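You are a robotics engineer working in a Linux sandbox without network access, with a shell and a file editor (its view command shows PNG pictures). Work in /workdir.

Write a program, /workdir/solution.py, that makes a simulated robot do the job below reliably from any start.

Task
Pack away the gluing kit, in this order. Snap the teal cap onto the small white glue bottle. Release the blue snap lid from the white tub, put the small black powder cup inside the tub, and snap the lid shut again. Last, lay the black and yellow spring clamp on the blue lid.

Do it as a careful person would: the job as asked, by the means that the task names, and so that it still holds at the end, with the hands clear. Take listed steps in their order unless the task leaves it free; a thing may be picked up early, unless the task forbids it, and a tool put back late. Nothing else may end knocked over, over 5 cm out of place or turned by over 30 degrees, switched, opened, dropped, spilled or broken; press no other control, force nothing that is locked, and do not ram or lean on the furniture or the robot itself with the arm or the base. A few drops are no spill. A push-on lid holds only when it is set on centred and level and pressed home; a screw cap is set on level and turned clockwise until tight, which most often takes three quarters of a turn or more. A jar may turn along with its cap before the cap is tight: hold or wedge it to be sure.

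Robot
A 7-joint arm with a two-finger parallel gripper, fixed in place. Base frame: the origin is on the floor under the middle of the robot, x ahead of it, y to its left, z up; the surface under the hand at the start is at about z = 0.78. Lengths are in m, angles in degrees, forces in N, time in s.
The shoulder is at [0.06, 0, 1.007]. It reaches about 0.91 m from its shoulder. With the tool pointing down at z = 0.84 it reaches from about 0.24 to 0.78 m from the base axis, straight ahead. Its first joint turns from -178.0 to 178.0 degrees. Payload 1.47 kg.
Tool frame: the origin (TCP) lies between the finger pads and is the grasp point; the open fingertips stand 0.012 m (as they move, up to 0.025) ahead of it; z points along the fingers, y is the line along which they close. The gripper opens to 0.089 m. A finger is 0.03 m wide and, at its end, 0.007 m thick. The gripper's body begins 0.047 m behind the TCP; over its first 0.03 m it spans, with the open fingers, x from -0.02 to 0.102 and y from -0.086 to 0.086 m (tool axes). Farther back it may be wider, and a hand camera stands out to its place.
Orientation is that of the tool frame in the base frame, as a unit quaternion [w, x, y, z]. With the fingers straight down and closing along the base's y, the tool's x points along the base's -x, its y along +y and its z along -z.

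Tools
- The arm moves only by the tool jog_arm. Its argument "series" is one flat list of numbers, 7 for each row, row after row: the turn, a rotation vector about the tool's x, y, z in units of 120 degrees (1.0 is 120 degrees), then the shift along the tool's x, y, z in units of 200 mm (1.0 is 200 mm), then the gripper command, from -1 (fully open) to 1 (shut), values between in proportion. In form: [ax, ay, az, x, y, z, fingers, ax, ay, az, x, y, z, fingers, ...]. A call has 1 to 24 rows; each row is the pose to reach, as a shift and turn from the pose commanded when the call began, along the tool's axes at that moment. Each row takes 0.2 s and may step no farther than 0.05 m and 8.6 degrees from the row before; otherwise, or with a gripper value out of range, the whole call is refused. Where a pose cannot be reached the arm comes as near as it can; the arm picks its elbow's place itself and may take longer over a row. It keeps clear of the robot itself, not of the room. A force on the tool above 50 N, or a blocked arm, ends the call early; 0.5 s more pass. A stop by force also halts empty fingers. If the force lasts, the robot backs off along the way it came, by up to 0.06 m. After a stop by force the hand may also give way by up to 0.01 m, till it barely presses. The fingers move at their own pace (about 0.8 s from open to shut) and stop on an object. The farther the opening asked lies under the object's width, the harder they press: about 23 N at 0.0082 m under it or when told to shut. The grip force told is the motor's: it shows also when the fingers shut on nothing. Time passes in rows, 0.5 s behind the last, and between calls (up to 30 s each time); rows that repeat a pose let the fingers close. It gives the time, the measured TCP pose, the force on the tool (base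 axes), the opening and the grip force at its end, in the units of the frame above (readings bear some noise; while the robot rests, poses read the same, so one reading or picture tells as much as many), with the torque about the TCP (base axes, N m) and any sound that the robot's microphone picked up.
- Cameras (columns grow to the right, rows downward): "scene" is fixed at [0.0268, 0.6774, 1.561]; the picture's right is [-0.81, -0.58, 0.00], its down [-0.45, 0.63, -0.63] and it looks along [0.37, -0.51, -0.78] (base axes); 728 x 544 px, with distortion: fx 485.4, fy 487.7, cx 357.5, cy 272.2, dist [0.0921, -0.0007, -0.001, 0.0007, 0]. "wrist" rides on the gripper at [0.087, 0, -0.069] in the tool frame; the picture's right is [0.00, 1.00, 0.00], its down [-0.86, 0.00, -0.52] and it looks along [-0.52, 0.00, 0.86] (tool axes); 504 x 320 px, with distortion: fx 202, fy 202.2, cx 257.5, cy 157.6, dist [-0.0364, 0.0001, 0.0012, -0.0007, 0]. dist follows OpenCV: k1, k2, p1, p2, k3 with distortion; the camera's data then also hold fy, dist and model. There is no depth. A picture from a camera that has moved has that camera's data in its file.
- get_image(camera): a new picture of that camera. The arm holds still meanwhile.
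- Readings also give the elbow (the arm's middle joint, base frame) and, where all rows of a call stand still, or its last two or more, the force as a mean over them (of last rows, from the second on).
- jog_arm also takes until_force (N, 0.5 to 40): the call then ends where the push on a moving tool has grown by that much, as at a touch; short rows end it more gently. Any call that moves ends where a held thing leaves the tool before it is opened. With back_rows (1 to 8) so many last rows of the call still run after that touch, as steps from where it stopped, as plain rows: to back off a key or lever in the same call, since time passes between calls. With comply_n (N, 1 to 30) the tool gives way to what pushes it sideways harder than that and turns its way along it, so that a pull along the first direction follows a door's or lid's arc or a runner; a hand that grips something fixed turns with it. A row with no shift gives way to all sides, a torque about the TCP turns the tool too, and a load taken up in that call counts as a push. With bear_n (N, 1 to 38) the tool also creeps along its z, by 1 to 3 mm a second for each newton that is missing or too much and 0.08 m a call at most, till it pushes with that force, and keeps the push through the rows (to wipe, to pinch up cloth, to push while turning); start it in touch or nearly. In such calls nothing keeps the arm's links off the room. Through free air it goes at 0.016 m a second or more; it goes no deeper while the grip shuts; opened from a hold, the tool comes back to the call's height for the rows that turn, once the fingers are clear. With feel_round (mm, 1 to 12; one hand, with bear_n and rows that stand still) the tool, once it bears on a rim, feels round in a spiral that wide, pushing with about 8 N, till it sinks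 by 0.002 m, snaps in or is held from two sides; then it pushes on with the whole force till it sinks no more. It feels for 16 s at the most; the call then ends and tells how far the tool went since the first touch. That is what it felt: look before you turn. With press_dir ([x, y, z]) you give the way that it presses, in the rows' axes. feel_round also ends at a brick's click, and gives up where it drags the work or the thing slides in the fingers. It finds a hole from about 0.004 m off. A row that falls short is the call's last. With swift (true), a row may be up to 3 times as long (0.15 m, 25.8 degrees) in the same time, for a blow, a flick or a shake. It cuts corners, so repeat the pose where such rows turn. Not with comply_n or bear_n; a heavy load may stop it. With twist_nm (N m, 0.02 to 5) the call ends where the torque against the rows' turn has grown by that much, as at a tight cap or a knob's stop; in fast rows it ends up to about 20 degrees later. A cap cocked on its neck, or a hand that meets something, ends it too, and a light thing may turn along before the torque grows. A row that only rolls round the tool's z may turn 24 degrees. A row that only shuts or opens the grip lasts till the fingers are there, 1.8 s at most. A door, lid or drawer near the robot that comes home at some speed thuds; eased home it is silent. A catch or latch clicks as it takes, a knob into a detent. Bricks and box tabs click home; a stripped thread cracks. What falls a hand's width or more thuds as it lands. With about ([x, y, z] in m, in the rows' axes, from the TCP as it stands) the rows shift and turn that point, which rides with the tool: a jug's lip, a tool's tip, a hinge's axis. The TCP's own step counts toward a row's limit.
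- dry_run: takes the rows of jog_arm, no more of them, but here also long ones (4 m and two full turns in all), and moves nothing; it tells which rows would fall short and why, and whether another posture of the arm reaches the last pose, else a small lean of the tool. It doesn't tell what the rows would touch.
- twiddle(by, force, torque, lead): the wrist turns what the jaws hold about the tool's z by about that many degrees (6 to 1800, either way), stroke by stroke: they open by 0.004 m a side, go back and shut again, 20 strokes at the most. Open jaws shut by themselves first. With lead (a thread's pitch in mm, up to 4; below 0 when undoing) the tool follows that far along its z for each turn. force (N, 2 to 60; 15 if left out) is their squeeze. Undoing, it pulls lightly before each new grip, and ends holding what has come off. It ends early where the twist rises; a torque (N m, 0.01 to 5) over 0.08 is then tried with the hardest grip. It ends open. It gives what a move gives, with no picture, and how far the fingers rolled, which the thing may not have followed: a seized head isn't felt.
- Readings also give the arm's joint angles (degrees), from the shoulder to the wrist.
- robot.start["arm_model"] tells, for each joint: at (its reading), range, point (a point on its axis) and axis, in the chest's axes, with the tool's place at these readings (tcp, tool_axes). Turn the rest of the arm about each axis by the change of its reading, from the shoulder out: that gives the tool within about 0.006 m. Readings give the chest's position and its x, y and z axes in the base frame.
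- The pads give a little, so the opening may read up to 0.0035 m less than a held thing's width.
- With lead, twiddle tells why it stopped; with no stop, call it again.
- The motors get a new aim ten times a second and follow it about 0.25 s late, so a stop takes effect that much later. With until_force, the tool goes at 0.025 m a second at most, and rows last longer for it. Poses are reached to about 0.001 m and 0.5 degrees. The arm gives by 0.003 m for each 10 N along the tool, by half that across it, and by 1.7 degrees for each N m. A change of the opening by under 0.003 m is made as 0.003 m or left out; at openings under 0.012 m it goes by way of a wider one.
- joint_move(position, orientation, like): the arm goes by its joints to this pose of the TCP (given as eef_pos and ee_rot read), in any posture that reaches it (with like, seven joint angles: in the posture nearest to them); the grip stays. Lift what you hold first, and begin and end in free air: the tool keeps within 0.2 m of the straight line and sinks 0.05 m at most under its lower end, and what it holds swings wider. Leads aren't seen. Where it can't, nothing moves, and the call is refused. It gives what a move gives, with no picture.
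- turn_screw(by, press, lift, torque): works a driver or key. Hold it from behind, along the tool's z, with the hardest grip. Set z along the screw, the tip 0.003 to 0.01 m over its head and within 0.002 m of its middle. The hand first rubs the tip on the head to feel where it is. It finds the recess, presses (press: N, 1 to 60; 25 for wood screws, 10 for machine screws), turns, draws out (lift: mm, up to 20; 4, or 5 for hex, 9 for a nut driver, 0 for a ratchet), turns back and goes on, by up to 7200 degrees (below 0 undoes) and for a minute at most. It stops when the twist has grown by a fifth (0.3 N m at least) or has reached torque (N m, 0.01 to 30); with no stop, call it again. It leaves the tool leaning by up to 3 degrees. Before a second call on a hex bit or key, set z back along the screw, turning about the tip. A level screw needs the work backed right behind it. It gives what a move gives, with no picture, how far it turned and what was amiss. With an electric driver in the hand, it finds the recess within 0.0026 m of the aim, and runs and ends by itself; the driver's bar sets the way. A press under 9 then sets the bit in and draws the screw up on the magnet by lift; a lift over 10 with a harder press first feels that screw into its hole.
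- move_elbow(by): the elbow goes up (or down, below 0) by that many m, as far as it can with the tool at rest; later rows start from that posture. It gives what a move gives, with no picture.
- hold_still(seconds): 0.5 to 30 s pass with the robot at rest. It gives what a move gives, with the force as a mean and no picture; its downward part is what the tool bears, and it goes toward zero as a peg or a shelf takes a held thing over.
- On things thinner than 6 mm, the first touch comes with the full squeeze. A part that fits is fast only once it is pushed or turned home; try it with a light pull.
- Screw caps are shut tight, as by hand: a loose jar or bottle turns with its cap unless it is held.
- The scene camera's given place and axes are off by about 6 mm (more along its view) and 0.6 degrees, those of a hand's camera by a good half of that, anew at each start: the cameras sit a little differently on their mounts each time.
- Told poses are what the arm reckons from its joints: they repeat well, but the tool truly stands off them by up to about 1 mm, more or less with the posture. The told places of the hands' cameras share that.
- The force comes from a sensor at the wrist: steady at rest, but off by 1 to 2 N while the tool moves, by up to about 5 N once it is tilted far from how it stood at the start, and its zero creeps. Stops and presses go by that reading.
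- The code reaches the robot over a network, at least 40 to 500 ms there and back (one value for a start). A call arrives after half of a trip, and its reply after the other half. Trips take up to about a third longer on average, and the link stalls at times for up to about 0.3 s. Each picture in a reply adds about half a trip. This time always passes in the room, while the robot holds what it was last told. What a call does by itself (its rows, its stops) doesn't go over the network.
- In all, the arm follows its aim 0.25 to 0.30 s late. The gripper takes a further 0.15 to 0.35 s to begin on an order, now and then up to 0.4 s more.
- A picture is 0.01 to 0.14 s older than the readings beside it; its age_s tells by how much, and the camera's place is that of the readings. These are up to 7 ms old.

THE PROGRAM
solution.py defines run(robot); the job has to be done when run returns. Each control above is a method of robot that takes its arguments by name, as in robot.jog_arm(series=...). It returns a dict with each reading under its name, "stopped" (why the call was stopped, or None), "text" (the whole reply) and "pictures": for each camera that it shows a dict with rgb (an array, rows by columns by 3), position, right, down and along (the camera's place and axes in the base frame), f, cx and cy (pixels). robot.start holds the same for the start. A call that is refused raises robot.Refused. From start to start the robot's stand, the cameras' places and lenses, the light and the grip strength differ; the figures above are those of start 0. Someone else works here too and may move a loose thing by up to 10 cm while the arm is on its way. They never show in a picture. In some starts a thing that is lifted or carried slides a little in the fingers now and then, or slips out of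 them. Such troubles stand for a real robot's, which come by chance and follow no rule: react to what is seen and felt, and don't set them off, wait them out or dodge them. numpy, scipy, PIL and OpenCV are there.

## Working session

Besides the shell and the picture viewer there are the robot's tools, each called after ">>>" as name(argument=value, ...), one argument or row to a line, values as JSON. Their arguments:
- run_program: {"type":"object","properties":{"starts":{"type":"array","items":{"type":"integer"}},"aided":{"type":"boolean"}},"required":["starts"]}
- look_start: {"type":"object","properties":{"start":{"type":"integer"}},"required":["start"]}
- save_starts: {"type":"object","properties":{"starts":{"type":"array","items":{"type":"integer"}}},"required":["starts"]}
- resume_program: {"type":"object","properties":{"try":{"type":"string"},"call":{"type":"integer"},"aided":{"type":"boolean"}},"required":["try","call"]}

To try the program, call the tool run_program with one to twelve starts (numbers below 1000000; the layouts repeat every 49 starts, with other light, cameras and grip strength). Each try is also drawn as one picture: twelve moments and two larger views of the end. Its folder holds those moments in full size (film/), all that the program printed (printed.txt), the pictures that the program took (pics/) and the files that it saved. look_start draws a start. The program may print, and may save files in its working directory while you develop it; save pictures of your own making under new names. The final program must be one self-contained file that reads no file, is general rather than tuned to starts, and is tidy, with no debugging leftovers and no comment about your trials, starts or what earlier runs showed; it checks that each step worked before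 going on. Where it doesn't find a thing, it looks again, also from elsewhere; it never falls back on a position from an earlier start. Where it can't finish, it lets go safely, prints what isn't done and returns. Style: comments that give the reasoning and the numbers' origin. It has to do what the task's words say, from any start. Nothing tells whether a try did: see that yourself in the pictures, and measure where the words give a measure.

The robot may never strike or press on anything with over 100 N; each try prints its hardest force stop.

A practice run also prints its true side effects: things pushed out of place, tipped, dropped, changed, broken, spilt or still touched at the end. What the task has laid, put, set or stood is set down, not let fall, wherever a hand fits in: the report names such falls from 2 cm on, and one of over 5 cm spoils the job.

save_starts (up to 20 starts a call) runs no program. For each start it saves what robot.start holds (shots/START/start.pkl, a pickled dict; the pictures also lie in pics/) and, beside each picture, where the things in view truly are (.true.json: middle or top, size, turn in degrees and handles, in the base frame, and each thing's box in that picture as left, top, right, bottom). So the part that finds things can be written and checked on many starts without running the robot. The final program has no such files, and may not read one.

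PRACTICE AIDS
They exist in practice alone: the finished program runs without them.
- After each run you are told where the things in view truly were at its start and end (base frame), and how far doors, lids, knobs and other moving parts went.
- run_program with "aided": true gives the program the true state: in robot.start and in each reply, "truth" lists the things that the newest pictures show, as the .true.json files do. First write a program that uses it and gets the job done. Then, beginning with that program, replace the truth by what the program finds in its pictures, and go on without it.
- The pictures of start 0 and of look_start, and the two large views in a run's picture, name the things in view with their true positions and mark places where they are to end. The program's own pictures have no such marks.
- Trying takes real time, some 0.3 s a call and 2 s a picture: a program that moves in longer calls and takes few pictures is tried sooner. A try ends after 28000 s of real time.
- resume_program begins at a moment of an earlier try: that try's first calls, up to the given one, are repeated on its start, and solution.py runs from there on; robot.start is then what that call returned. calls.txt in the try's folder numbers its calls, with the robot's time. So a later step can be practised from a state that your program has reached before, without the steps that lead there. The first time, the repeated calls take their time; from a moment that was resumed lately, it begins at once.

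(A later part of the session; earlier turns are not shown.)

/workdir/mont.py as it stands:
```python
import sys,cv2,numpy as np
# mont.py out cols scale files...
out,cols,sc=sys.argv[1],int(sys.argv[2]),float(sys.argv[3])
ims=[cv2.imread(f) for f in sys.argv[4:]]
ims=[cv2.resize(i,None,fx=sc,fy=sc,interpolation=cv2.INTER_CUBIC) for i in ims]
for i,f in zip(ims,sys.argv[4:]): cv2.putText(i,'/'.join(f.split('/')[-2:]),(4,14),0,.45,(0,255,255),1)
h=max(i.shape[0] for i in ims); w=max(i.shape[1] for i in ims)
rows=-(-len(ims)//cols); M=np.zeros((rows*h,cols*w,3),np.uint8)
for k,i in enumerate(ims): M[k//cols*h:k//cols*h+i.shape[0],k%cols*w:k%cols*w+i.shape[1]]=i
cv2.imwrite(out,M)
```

View /tmp/cups.png

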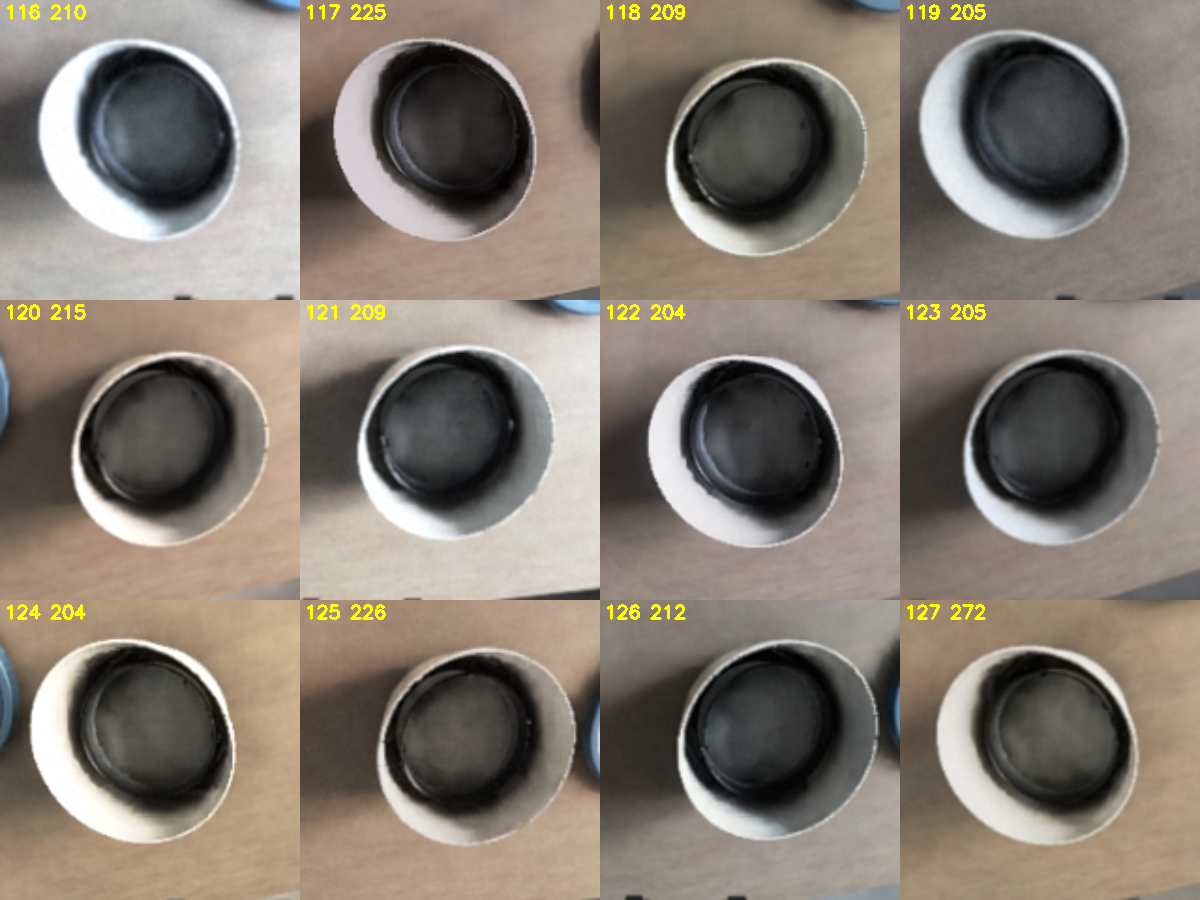

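>>> run_program(
  starts=[2207,7919,15013,33331,64007,141421,223607,378204,466921,577215,693147,866025],
)

```text
start 2207: the program ran to its end; ended at 388 s after 256 calls; force stops 0; side effects: none; picture: runs/086_start2207/film.png
truly, at the start (base frame, m): instant glue bottle middle [0.643, 0.064, 0.823], turned -45.0 degrees; soda tub middle [0.403, 0.191, 0.815], turned -45.0 degrees; small powder cup middle [0.509, 0.297, 0.796], turned -45.0 degrees; spring clamp middle [0.25, 0.46, 0.792], turned -45.0 degrees; tub lid middle [0.403, 0.191, 0.848], turned -45.0 degrees; pipe lamp body middle [0.459, 0.472, 0.836], turned -69.0 degrees; marked pipe middle [0.24, 0.636, 0.848], turned -45.0 degrees; pipe cradle middle [0.24, 0.636, 0.798], turned -45.0 degrees; bracket box middle [0.364, 0.689, 0.8], turned -37.0 degrees
truly, at the end (base frame, m): instant glue bottle middle [0.644, 0.064, 0.823], turned -45.0 degrees; soda tub middle [0.4, 0.19, 0.815], turned -44.0 degrees; spring clamp middle [0.408, 0.17, 0.865], turned -158.0 degrees; tub lid middle [0.4, 0.19, 0.848], turned -44.0 degrees; glue cap middle [0.644, 0.064, 0.86], turned -45.0 degrees; pipe lamp body middle [0.459, 0.472, 0.836], turned -69.0 degrees; teaspoon middle [0.739, 0.152, 0.787], turned 37.0 degrees
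truly, parts that move: kitchen scale tare button slides from 0 (shut) to 2 (open) mm: -0 at the start, -0 to -0 on the way, -0 at the end; test lamp switch turns from -12 (shut) to 12 (open) degrees: -12 at the start, -12 to -12 on the way, -12 at the end
The gluing kit is packed away.

start 7919: the program ran to its end; ended at 772 s after 498 calls; force stops 0; side effects: none; picture: runs/086_start7919/film.png
truly, at the start (base frame, m): instant glue bottle middle [0.643, 0.134, 0.823], turned -45.0 degrees; soda tub middle [0.403, 0.262, 0.815], turned -45.0 degrees; small powder cup middle [0.509, 0.368, 0.796], turned -45.0 degrees; spring clamp middle [0.25, 0.531, 0.792], turned -45.0 degrees; tub lid middle [0.403, 0.262, 0.848], turned -45.0 degrees; pipe lamp body middle [0.459, 0.543, 0.836], turned -69.0 degrees; marked pipe middle [0.24, 0.707, 0.848], turned -45.0 degrees
truly, at the end (base frame, m): instant glue bottle middle [0.643, 0.134, 0.823], turned -45.0 degrees; soda tub middle [0.398, 0.258, 0.815], turned -46.0 degrees; spring clamp middle [0.414, 0.243, 0.865], turned -135.0 degrees; tub lid middle [0.398, 0.258, 0.848], turned -2.0 degrees; pipe lamp body middle [0.459, 0.543, 0.836], turned -69.0 degrees; glue cap middle [0.643, 0.134, 0.86], turned 23.0 degrees
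truly, parts that move: kitchen scale tare button slides from 0 (shut) to 2 (open) mm: -0 at the start, -0 to -0 on the way, -0 at the end
Setback: the held thing slipped out of the fingers
Setback: the held thing slipped out of the fingers
Setback: the hand met something on its way
Setback: the hand met something on its way
Setback: the hand met something on its way
Setback: the held thing slipped out of the fingers
Setback: the held thing slipped out of the fingers
The gluing kit is packed away.

start 15013: the program ran to its end; ended at 382 s after 255 calls; force stops 0; side effects: none; picture: runs/086_start15013/film.png
truly, at the start (base frame, m): instant glue bottle middle [0.679, 0.099, 0.823], turned -45.0 degrees; soda tub middle [0.438, 0.226, 0.815], turned -45.0 degrees; small powder cup middle [0.544, 0.333, 0.796], turned -45.0 degrees; spring clamp middle [0.285, 0.495, 0.792], turned -45.0 degrees; tub lid middle [0.438, 0.226, 0.848], turned -45.0 degrees; glue cap middle [0.608, 0.029, 0.794], turned -45.0 degrees
truly, at the end (base frame, m): instant glue bottle middle [0.678, 0.098, 0.823], turned -45.0 degrees; soda tub middle [0.432, 0.228, 0.815], turned -46.0 degrees; spring clamp middle [0.439, 0.207, 0.865], turned -157.0 degrees; tub lid middle [0.432, 0.228, 0.848], turned -94.0 degrees; glue cap middle [0.678, 0.098, 0.86], turned -38.0 degrees; pipe lamp body middle [0.494, 0.508, 0.836], turned -69.0 degrees; teaspoon middle [0.774, 0.188, 0.787], turned 37.0 degrees
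The gluing kit is packed away.

start 33331: the program ran to its end; ended at 432 s after 296 calls; force stops 0; side effects: none; picture: runs/086_start33331/film.png
truly, at the start (base frame, m): instant glue bottle middle [0.679, 0.029, 0.823], turned -45.0 degrees; soda tub middle [0.438, 0.156, 0.815], turned -45.0 degrees; small powder cup middle [0.544, 0.262, 0.796], turned -45.0 degrees; spring clamp middle [0.285, 0.425, 0.792], turned -45.0 degrees; tub lid middle [0.438, 0.156, 0.848], turned -45.0 degrees; glue cap middle [0.608, -0.042, 0.794], turned -45.0 degrees
truly, at the end (base frame, m): instant glue bottle middle [0.679, 0.028, 0.823], turned -45.0 degrees; soda tub middle [0.434, 0.16, 0.815], turned -45.0 degrees; spring clamp middle [0.444, 0.139, 0.865], turned -158.0 degrees; tub lid middle [0.434, 0.16, 0.848], turned -90.0 degrees; pipe lamp body middle [0.494, 0.437, 0.836], turned -69.0 degrees; glue cap middle [0.679, 0.028, 0.86], turned -80.0 degrees
truly, parts that move: kitchen scale tare button slides from 0 (shut) to 2 (open) mm: -0 at the start, -0 to -0 on the way, -0 at the end
Setback: the held thing slipped out of the fingers
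The gluing kit is packed away.

start 64007: the program ran to its end; ended at 412 s after 279 calls; force stops 0; side effects: none; picture: runs/086_start64007/film.png
truly, at the start (base frame, m): instant glue bottle middle [0.643, 0.134, 0.823], turned -45.0 degrees; soda tub middle [0.403, 0.262, 0.815], turned -45.0 degrees; small powder cup middle [0.509, 0.368, 0.796], turned -45.0 degrees; spring clamp middle [0.25, 0.531, 0.792], turned -45.0 degrees; tub lid middle [0.403, 0.262, 0.848], turned -45.0 degrees; pipe lamp body middle [0.459, 0.543, 0.836], turned -69.0 degrees; marked pipe middle [0.24, 0.707, 0.848], turned -45.0 degrees; pipe cradle middle [0.24, 0.707, 0.798], turned -45.0 degrees; bracket box middle [0.364, 0.76, 0.8], turned -37.0 degrees
truly, at the end (base frame, m): instant glue bottle middle [0.644, 0.135, 0.823], turned -45.0 degrees; soda tub middle [0.389, 0.249, 0.815], turned -45.0 degrees; spring clamp middle [0.401, 0.23, 0.865], turned -147.0 degrees; tub lid middle [0.389, 0.249, 0.848], turned -149.0 degrees; glue cap middle [0.644, 0.135, 0.86], turned -23.0 degrees; pipe lamp body middle [0.459, 0.543, 0.836], turned -69.0 degrees
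truly, parts that move: kitchen scale tare button slides from 0 (shut) to 2 (open) mm: -0 at the start, -0 to -0 on the way, -0 at the end
Setback: the lid doesn't sit deep enough in the jaws
The gluing kit is packed away.

start 141421: the program ran to its end; ended at 396 s after 265 calls; force stops 0; side effects: none; picture: runs/086_start141421/film.png
truly, at the start (base frame, m): instant glue bottle middle [0.643, 0.064, 0.823], turned -45.0 degrees; soda tub middle [0.403, 0.191, 0.815], turned -45.0 degrees; small powder cup middle [0.509, 0.297, 0.796], turned -45.0 degrees; spring clamp middle [0.25, 0.46, 0.792], turned -45.0 degrees; tub lid middle [0.403, 0.191, 0.848], turned -45.0 degrees; pipe lamp body middle [0.458, 0.473, 0.836], turned -69.0 degrees; marked pipe middle [0.24, 0.636, 0.848], turned -45.0 degrees; pipe cradle middle [0.24, 0.636, 0.798], turned -45.0 degrees; bracket box middle [0.364, 0.69, 0.8], turned -37.0 degrees
truly, at the end (base frame, m): instant glue bottle middle [0.644, 0.064, 0.823], turned -45.0 degrees; soda tub middle [0.399, 0.19, 0.815], turned -46.0 degrees; spring clamp middle [0.408, 0.17, 0.865], turned -157.0 degrees; tub lid middle [0.399, 0.19, 0.848], turned -91.0 degrees; glue cap middle [0.644, 0.064, 0.86], turned -45.0 degrees; pipe lamp body middle [0.458, 0.473, 0.836], turned -69.0 degrees; teaspoon middle [0.739, 0.152, 0.787], turned 37.0 degrees
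truly, parts that move: test lamp switch turns from -12 (shut) to 12 (open) degrees: -12 at the start, -12 to -12 on the way, -12 at the end
The gluing kit is packed away.

start 223607: the program ran to its end; ended at 370 s after 251 calls; force stops 0; side effects: none; picture: runs/086_start223607/film.png
truly, at the start (base frame, m): instant glue bottle middle [0.714, 0.135, 0.823], turned -45.0 degrees; soda tub middle [0.474, 0.262, 0.815], turned -45.0 degrees; small powder cup middle [0.58, 0.368, 0.796], turned -45.0 degrees; spring clamp middle [0.32, 0.531, 0.792], turned -45.0 degrees; tub lid middle [0.474, 0.262, 0.848], turned -45.0 degrees
truly, at the end (base frame, m): instant glue bottle middle [0.715, 0.134, 0.823], turned -45.0 degrees; soda tub middle [0.467, 0.262, 0.815], turned -46.0 degrees; spring clamp middle [0.475, 0.24, 0.865], turned -158.0 degrees; tub lid middle [0.467, 0.262, 0.848], turned -2.0 degrees; glue cap middle [0.715, 0.134, 0.86], turned -22.0 degrees; pipe lamp body middle [0.529, 0.543, 0.836], turned -69.0 degrees; teaspoon middle [0.81, 0.223, 0.787], turned 37.0 degrees
truly, parts that move: test lamp switch turns from -12 (shut) to 12 (open) degrees: -12 at the start, -12 to -12 on the way, -12 at the end
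The gluing kit is packed away.

start 378204: the program ran to its end; ended at 416 s after 264 calls; force stops 0; side effects: none; picture: runs/086_start378204/film.png
truly, at the start (base frame, m): instant glue bottle middle [0.643, 0.064, 0.823], turned -45.0 degrees; soda tub middle [0.403, 0.191, 0.815], turned -45.0 degrees; small powder cup middle [0.509, 0.297, 0.796], turned -45.0 degrees; spring clamp middle [0.25, 0.46, 0.792], turned -45.0 degrees; tub lid middle [0.403, 0.191, 0.848], turned -45.0 degrees; glue cap middle [0.573, -0.007, 0.794], turned -45.0 degrees; pipe lamp body middle [0.459, 0.472, 0.836], turned -69.0 degrees; teaspoon middle [0.739, 0.152, 0.787], turned 37.0 degrees
truly, at the end (base frame, m): instant glue bottle middle [0.645, 0.063, 0.823], turned -45.0 degrees; soda tub middle [0.401, 0.191, 0.815], turned -44.0 degrees; spring clamp middle [0.411, 0.17, 0.865], turned -157.0 degrees; tub lid middle [0.401, 0.191, 0.848], turned -113.0 degrees; glue cap middle [0.645, 0.063, 0.86], turned -45.0 degrees; pipe lamp body middle [0.459, 0.472, 0.836], turned -69.0 degrees; teaspoon middle [0.739, 0.152, 0.787], turned 37.0 degrees
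truly, parts that move: kitchen scale tare button slides from 0 (shut) to 2 (open) mm: -0 at the start, -0 to -0 on the way, -0 at the end
The gluing kit is packed away.

start 466921: the program ran to its end; ended at 460 s after 263 calls; force stops 0; side effects: none; picture: runs/086_start466921/film.png
truly, at the start (base frame, m): instant glue bottle middle [0.714, 0.135, 0.823], turned -45.0 degrees; soda tub middle [0.474, 0.262, 0.815], turned -45.0 degrees; small powder cup middle [0.58, 0.368, 0.796], turned -45.0 degrees; spring clamp middle [0.32, 0.531, 0.792], turned -45.0 degrees; tub lid middle [0.474, 0.262, 0.848], turned -45.0 degrees; glue cap middle [0.643, 0.064, 0.794], turned -45.0 degrees
truly, at the end (base frame, m): instant glue bottle middle [0.715, 0.135, 0.823], turned -45.0 degrees; soda tub middle [0.47, 0.262, 0.815], turned -44.0 degrees; spring clamp middle [0.484, 0.246, 0.865], turned -157.0 degrees; tub lid middle [0.47, 0.262, 0.848], turned 2.0 degrees; glue cap middle [0.715, 0.135, 0.86], turned -24.0 degrees; pipe lamp body middle [0.529, 0.543, 0.836], turned -69.0 degrees; teaspoon middle [0.81, 0.223, 0.787], turned 37.0 degrees
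The gluing kit is packed away.

start 577215: the program ran to its end; ended at 457 s after 275 calls; force stops 0; side effects: none; picture: runs/086_start577215/film.png
truly, at the start (base frame, m): instant glue bottle middle [0.679, 0.099, 0.823], turned -45.0 degrees; soda tub middle [0.438, 0.226, 0.815], turned -45.0 degrees; small powder cup middle [0.544, 0.332, 0.796], turned -45.0 degrees; spring clamp middle [0.285, 0.495, 0.792], turned -45.0 degrees; tub lid middle [0.438, 0.226, 0.848], turned -45.0 degrees; pipe lamp body middle [0.494, 0.508, 0.836], turned -69.0 degrees; marked pipe middle [0.276, 0.672, 0.848], turned -45.0 degrees; pipe cradle middle [0.276, 0.672, 0.798], turned -45.0 degrees; bracket box middle [0.4, 0.725, 0.8], turned -37.0 degrees
truly, at the end (base frame, m): instant glue bottle middle [0.68, 0.099, 0.823], turned -45.0 degrees; soda tub middle [0.433, 0.227, 0.815], turned -45.0 degrees; spring clamp middle [0.453, 0.219, 0.865], turned -112.0 degrees; tub lid middle [0.433, 0.227, 0.848], turned -90.0 degrees; pipe lamp body middle [0.494, 0.508, 0.836], turned -69.0 degrees; glue cap middle [0.68, 0.099, 0.86], turned -69.0 degrees
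truly, parts that move: test lamp switch turns from -12 (shut) to 12 (open) degrees: -12 at the start, -12 to -12 on the way, -12 at the end
Setback: the held thing slipped out of the fingers
The gluing kit is packed away.

start 693147: the program ran to its end; ended at 481 s after 277 calls; force stops 0; side effects: none; picture: runs/086_start693147/film.png
truly, at the start (base frame, m): instant glue bottle middle [0.679, 0.099, 0.823], turned -45.0 degrees; soda tub middle [0.438, 0.226, 0.815], turned -45.0 degrees; small powder cup middle [0.544, 0.333, 0.796], turned -45.0 degrees; spring clamp middle [0.285, 0.495, 0.792], turned -45.0 degrees; tub lid middle [0.438, 0.226, 0.848], turned -45.0 degrees
truly, at the end (base frame, m): instant glue bottle middle [0.68, 0.099, 0.823], turned -45.0 degrees; soda tub middle [0.432, 0.225, 0.815], turned -42.0 degrees; spring clamp middle [0.445, 0.208, 0.865], turned -146.0 degrees; tub lid middle [0.432, 0.225, 0.848], turned -35.0 degrees; pipe lamp body middle [0.494, 0.508, 0.836], turned -69.0 degrees; glue cap middle [0.68, 0.099, 0.86], turned -45.0 degrees
truly, parts that move: test lamp switch turns from -12 (shut) to 12 (open) degrees: -12 at the start, -12 to -12 on the way, -12 at the end
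Setback: the lid doesn't sit deep enough in the jaws
The gluing kit is packed away.

start 866025: the program ran to its end; ended at 407 s after 256 calls; force stops 0; side effects: none; picture: runs/086_start866025/film.png
truly, at the start (base frame, m): instant glue bottle middle [0.679, 0.099, 0.823], turned -45.0 degrees; soda tub middle [0.438, 0.226, 0.815], turned -45.0 degrees; small powder cup middle [0.544, 0.333, 0.796], turned -45.0 degrees; spring clamp middle [0.285, 0.495, 0.792], turned -45.0 degrees; tub lid middle [0.438, 0.226, 0.848], turned -45.0 degrees; glue cap middle [0.608, 0.029, 0.794], turned -45.0 degrees
truly, at the end (base frame, m): instant glue bottle middle [0.68, 0.099, 0.823], turned -45.0 degrees; soda tub middle [0.433, 0.227, 0.815], turned -45.0 degrees; spring clamp middle [0.44, 0.206, 0.865], turned -157.0 degrees; tub lid middle [0.433, 0.227, 0.848], turned -93.0 degrees; glue cap middle [0.68, 0.099, 0.86], turned -44.0 degrees; pipe lamp body middle [0.494, 0.508, 0.836], turned -69.0 degrees; teaspoon middle [0.774, 0.188, 0.787], turned 37.0 degrees
truly, parts that move: test lamp switch turns from -12 (shut) to 12 (open) degrees: -12 at the start, -12 to -12 on the way, -12 at the end
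The gluing kit is packed away.
```

```bash
cd /workdir && ls runs/086_start7919/pics/*_wrist.png | wc -l && python mont.py /tmp/m.png 8 0.45 $(ls runs/086_start7919/pics/*_wrist.png | sed -n 13,76p); python cupshots.py 086
```

```text
127
```

View /tmp/m.png

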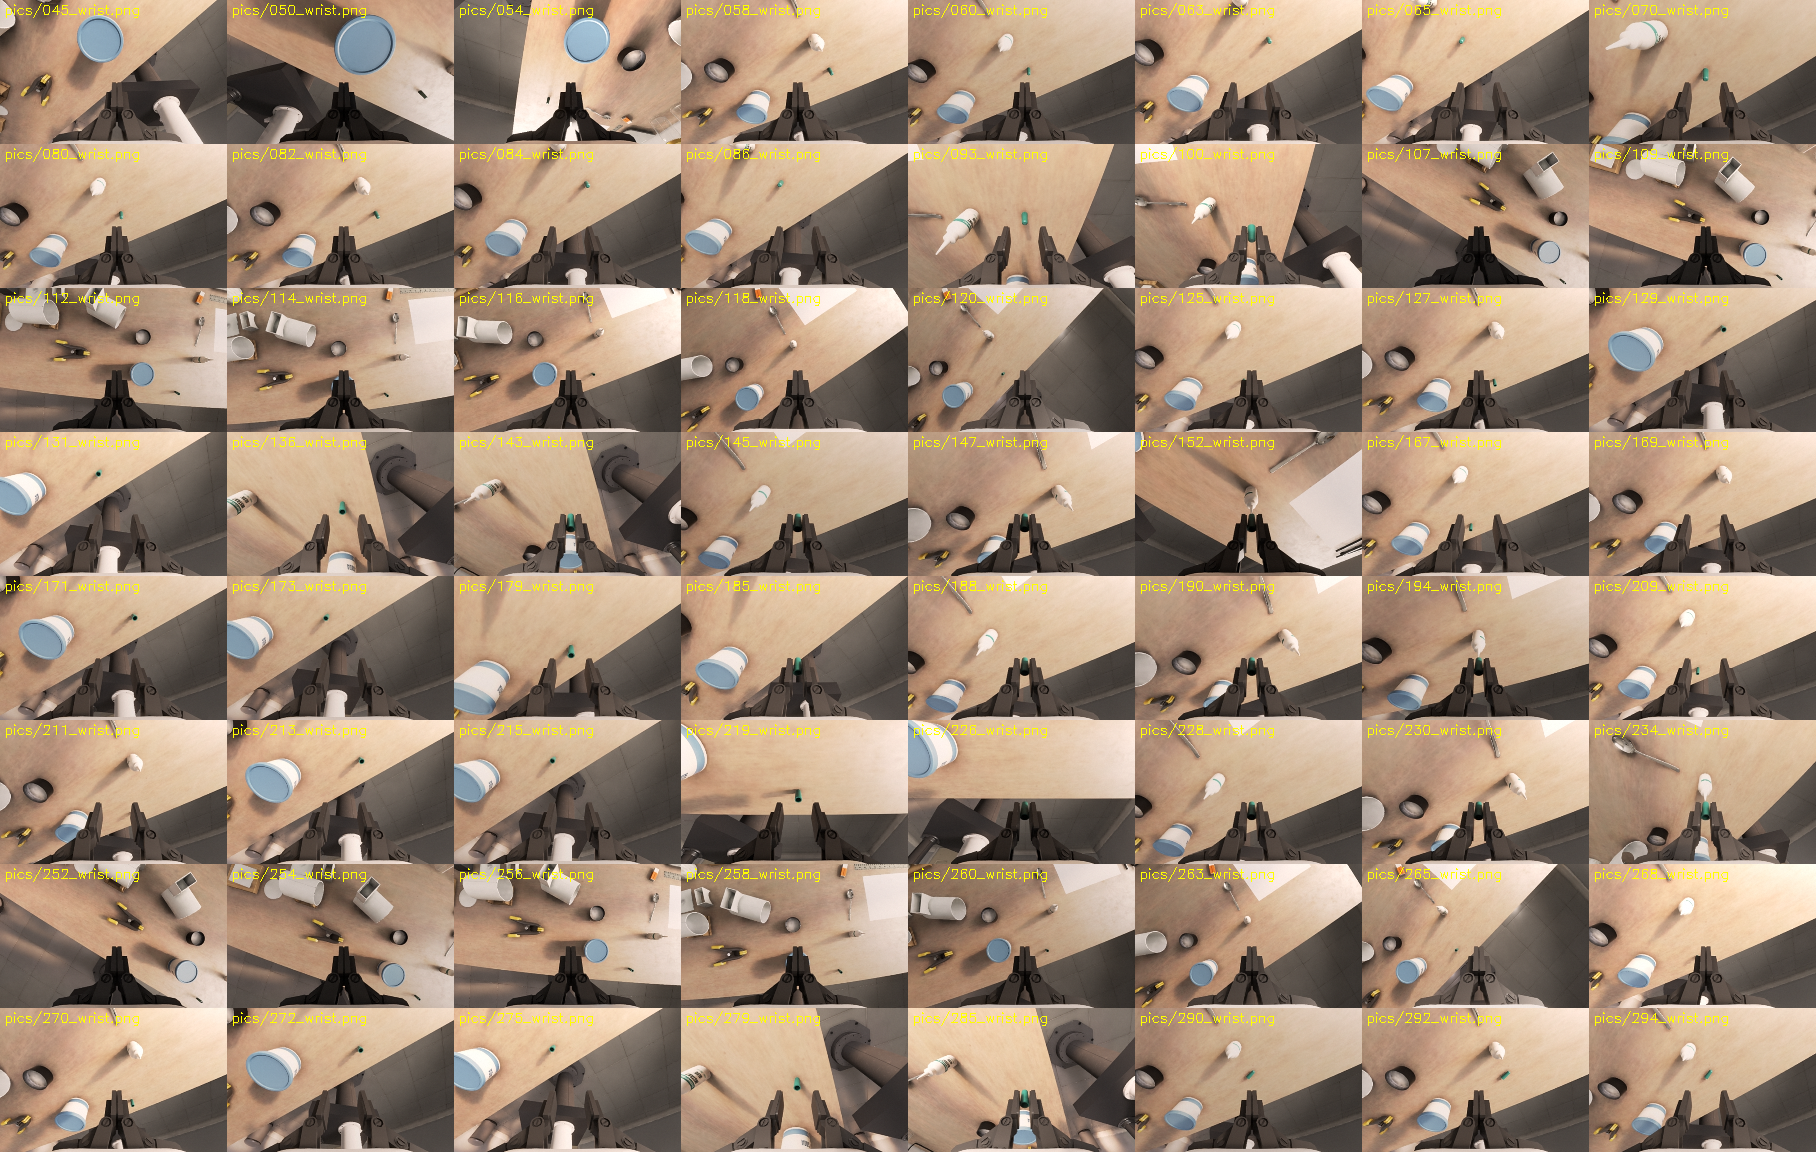

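View /workdir/runs/086_start7919/film.png

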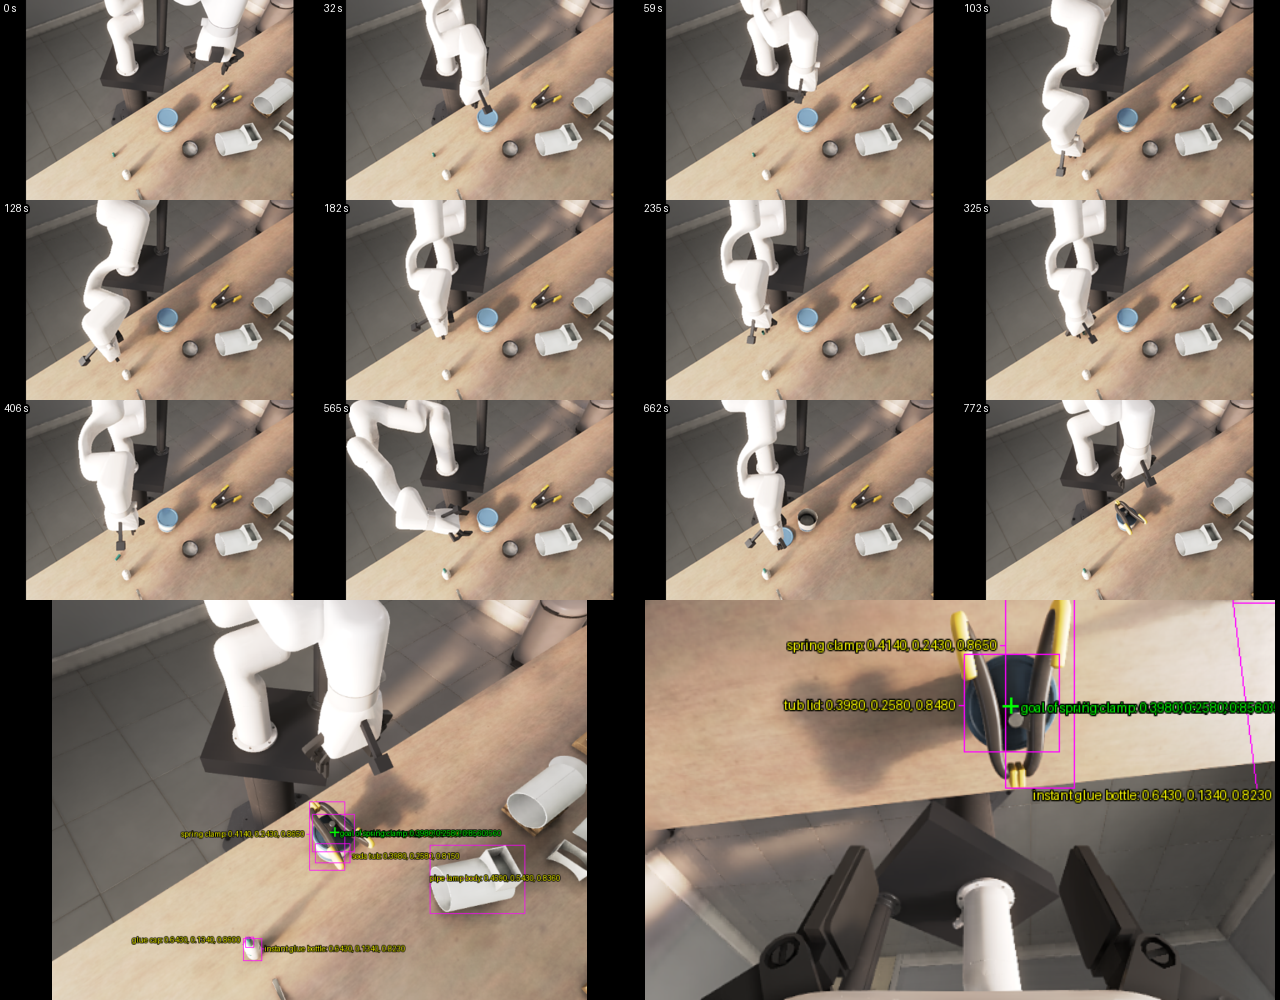

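View /tmp/cups.png

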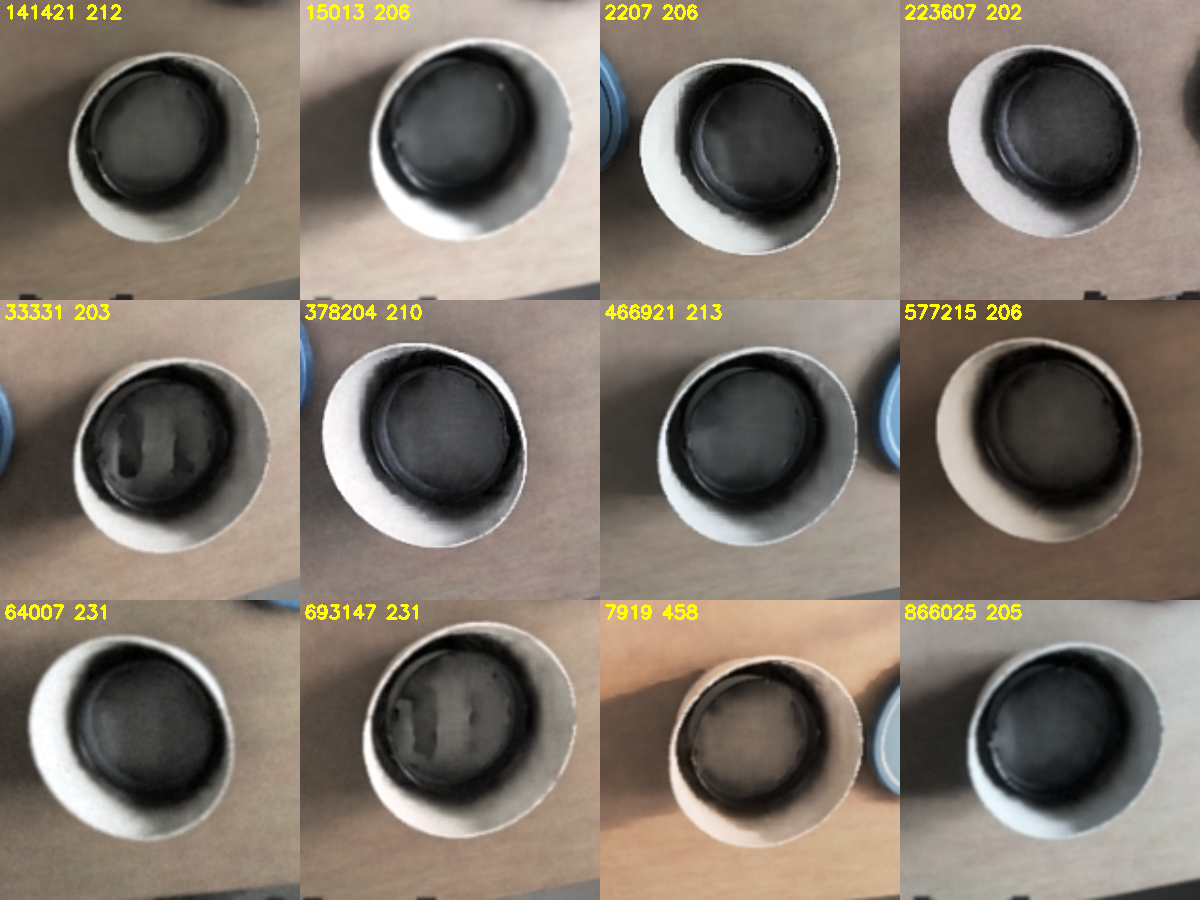

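```bash
cd /workdir && cat > /tmp/crop.py <<'EOF'
import sys, cv2, numpy as np
tiles=[]
for f in sys.argv[2:]:
    im=cv2.imread(f); g=np.log(cv2.GaussianBlur(im.astype(np.float32),(0,0),1)+10)
    t=(g[...,1]-g[...,2]); t[(g[...,0]-g[...,1])>0.08]=0
    t=cv2.GaussianBlur(np.clip(t,0,1),(0,0),3); v,u=np.unravel_index(t.argmax(),t.shape)
    im=cv2.copyMakeBorder(im,30,30,30,30,cv2.BORDER_CONSTANT)[v:v+60,u:u+60]
    im=cv2.resize(im,(240,240),interpolation=cv2.INTER_CUBIC); cv2.putText(im,f.split('start')[1].replace('/pics/',' ')[:-10],(3,14),0,0.5,(0,255,255),1); tiles.append(im)
while len(tiles)%7: tiles.append(tiles[0]*0)
cv2.imwrite(sys.argv[1],np.vstack([np.hstack(tiles[i:i+7]) for i in range(0,len(tiles),7)]))
EOF
d=runs/086_start7919/pics; python /tmp/crop.py /tmp/m.png $d/{063,065,070,084,086,093,100,129,131,136,143,171,173,179,185,213,215,219,226,272,275,279,286}_wrist.png $(ls $d/*_wrist.png | sed -n 74,92p); grep -n "" runs/086_start7919/calls.txt | sed -n 95,135p | cut -d: -f2 | tr '\n' ';'; python mont.py /tmp/m2.png 8 0.45 $(ls runs/086_start33331/pics/*_wrist.png | sed -n 16,39p) $(ls runs/086_start577215/pics/*_wrist.png | sed -n 16,31p)
```

```text
95 147.8 s get_image;96 149.5 s jog_arm;97 149.7 s get_image;98 151.4 s jog_arm;99 151.7 s get_image;100 155.6 s jog_arm;101 162.0 s jog_arm;102 162.2 s get_image;103 163.7 s jog_arm;104 163.9 s get_image;105 166.2 s jog_arm;106 166.3 s get_image;107 167.9 s jog_arm;108 168.1 s get_image;109 169.2 s dry_run;110 172.3 s jog_arm;111 176.6 s jog_arm;112 176.7 s get_image;113 177.9 s jog_arm;114 180.8 s jog_arm;115 182.5 s jog_arm;116 183.8 s jog_arm;117 186.1 s jog_arm;118 186.2 s get_image;119 189.4 s jog_arm;120 189.5 s get_image;121 191.9 s jog_arm;122 192.0 s get_image;123 192.5 s dry_run;124 195.6 s jog_arm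;125 196.7 s jog_arm;126 197.0 s get_image;127 198.2 s jog_arm;128 199.7 s jog_arm;129 200.9 s jog_arm;130 201.9 s jog_arm;131 207.2 s jog_arm;132 211.2 s jog_arm;133 213.7 s jog_arm;134 214.8 s jog_arm;135 216.5 s jog_arm;[ WARN:0@0.157] global loadsave.cpp:275 findDecoder imread_('runs/086_start7919/pics/286_wrist.png'): can't open/read file: check file path/integrity
Traceback (most recent call last):
  File "/tmp/crop.py", line 4, in <module>
    im=cv2.imread(f); g=np.log(cv2.GaussianBlur(im.astype(np.float32),(0,0),1)+10)
                                                ^^^^^^^^^
AttributeError: 'NoneType' object has no attribute 'astype'
```

View /tmp/m.png

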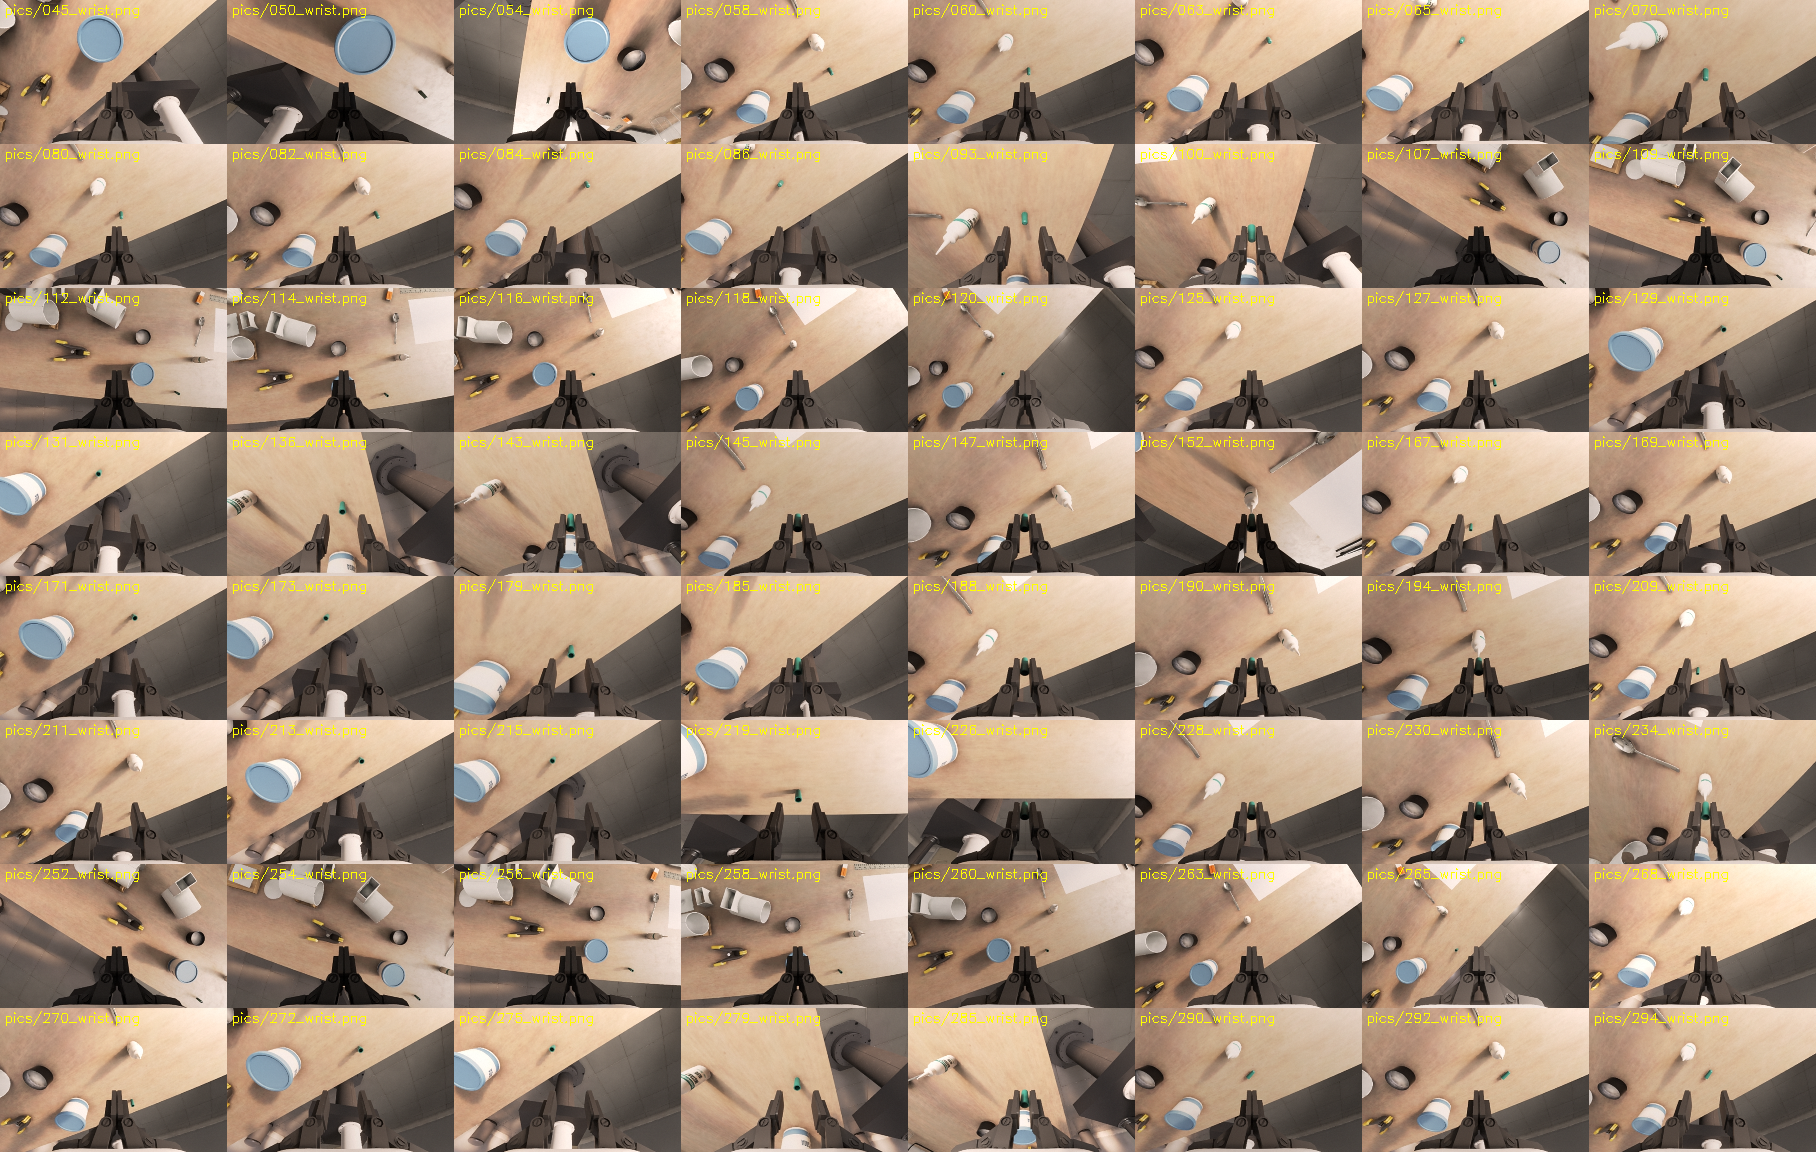

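```bash
cd /workdir && d=runs/086_start7919/pics; python /tmp/crop.py /tmp/m3.png $d/{063,065,070,084,086,093,100,129,131,136,143,171,173,179,185,213,215,219,226,272,275,279}_wrist.png $(ls $d/*_wrist.png | sed -n 73,92p)
```

```text
(no output)
```

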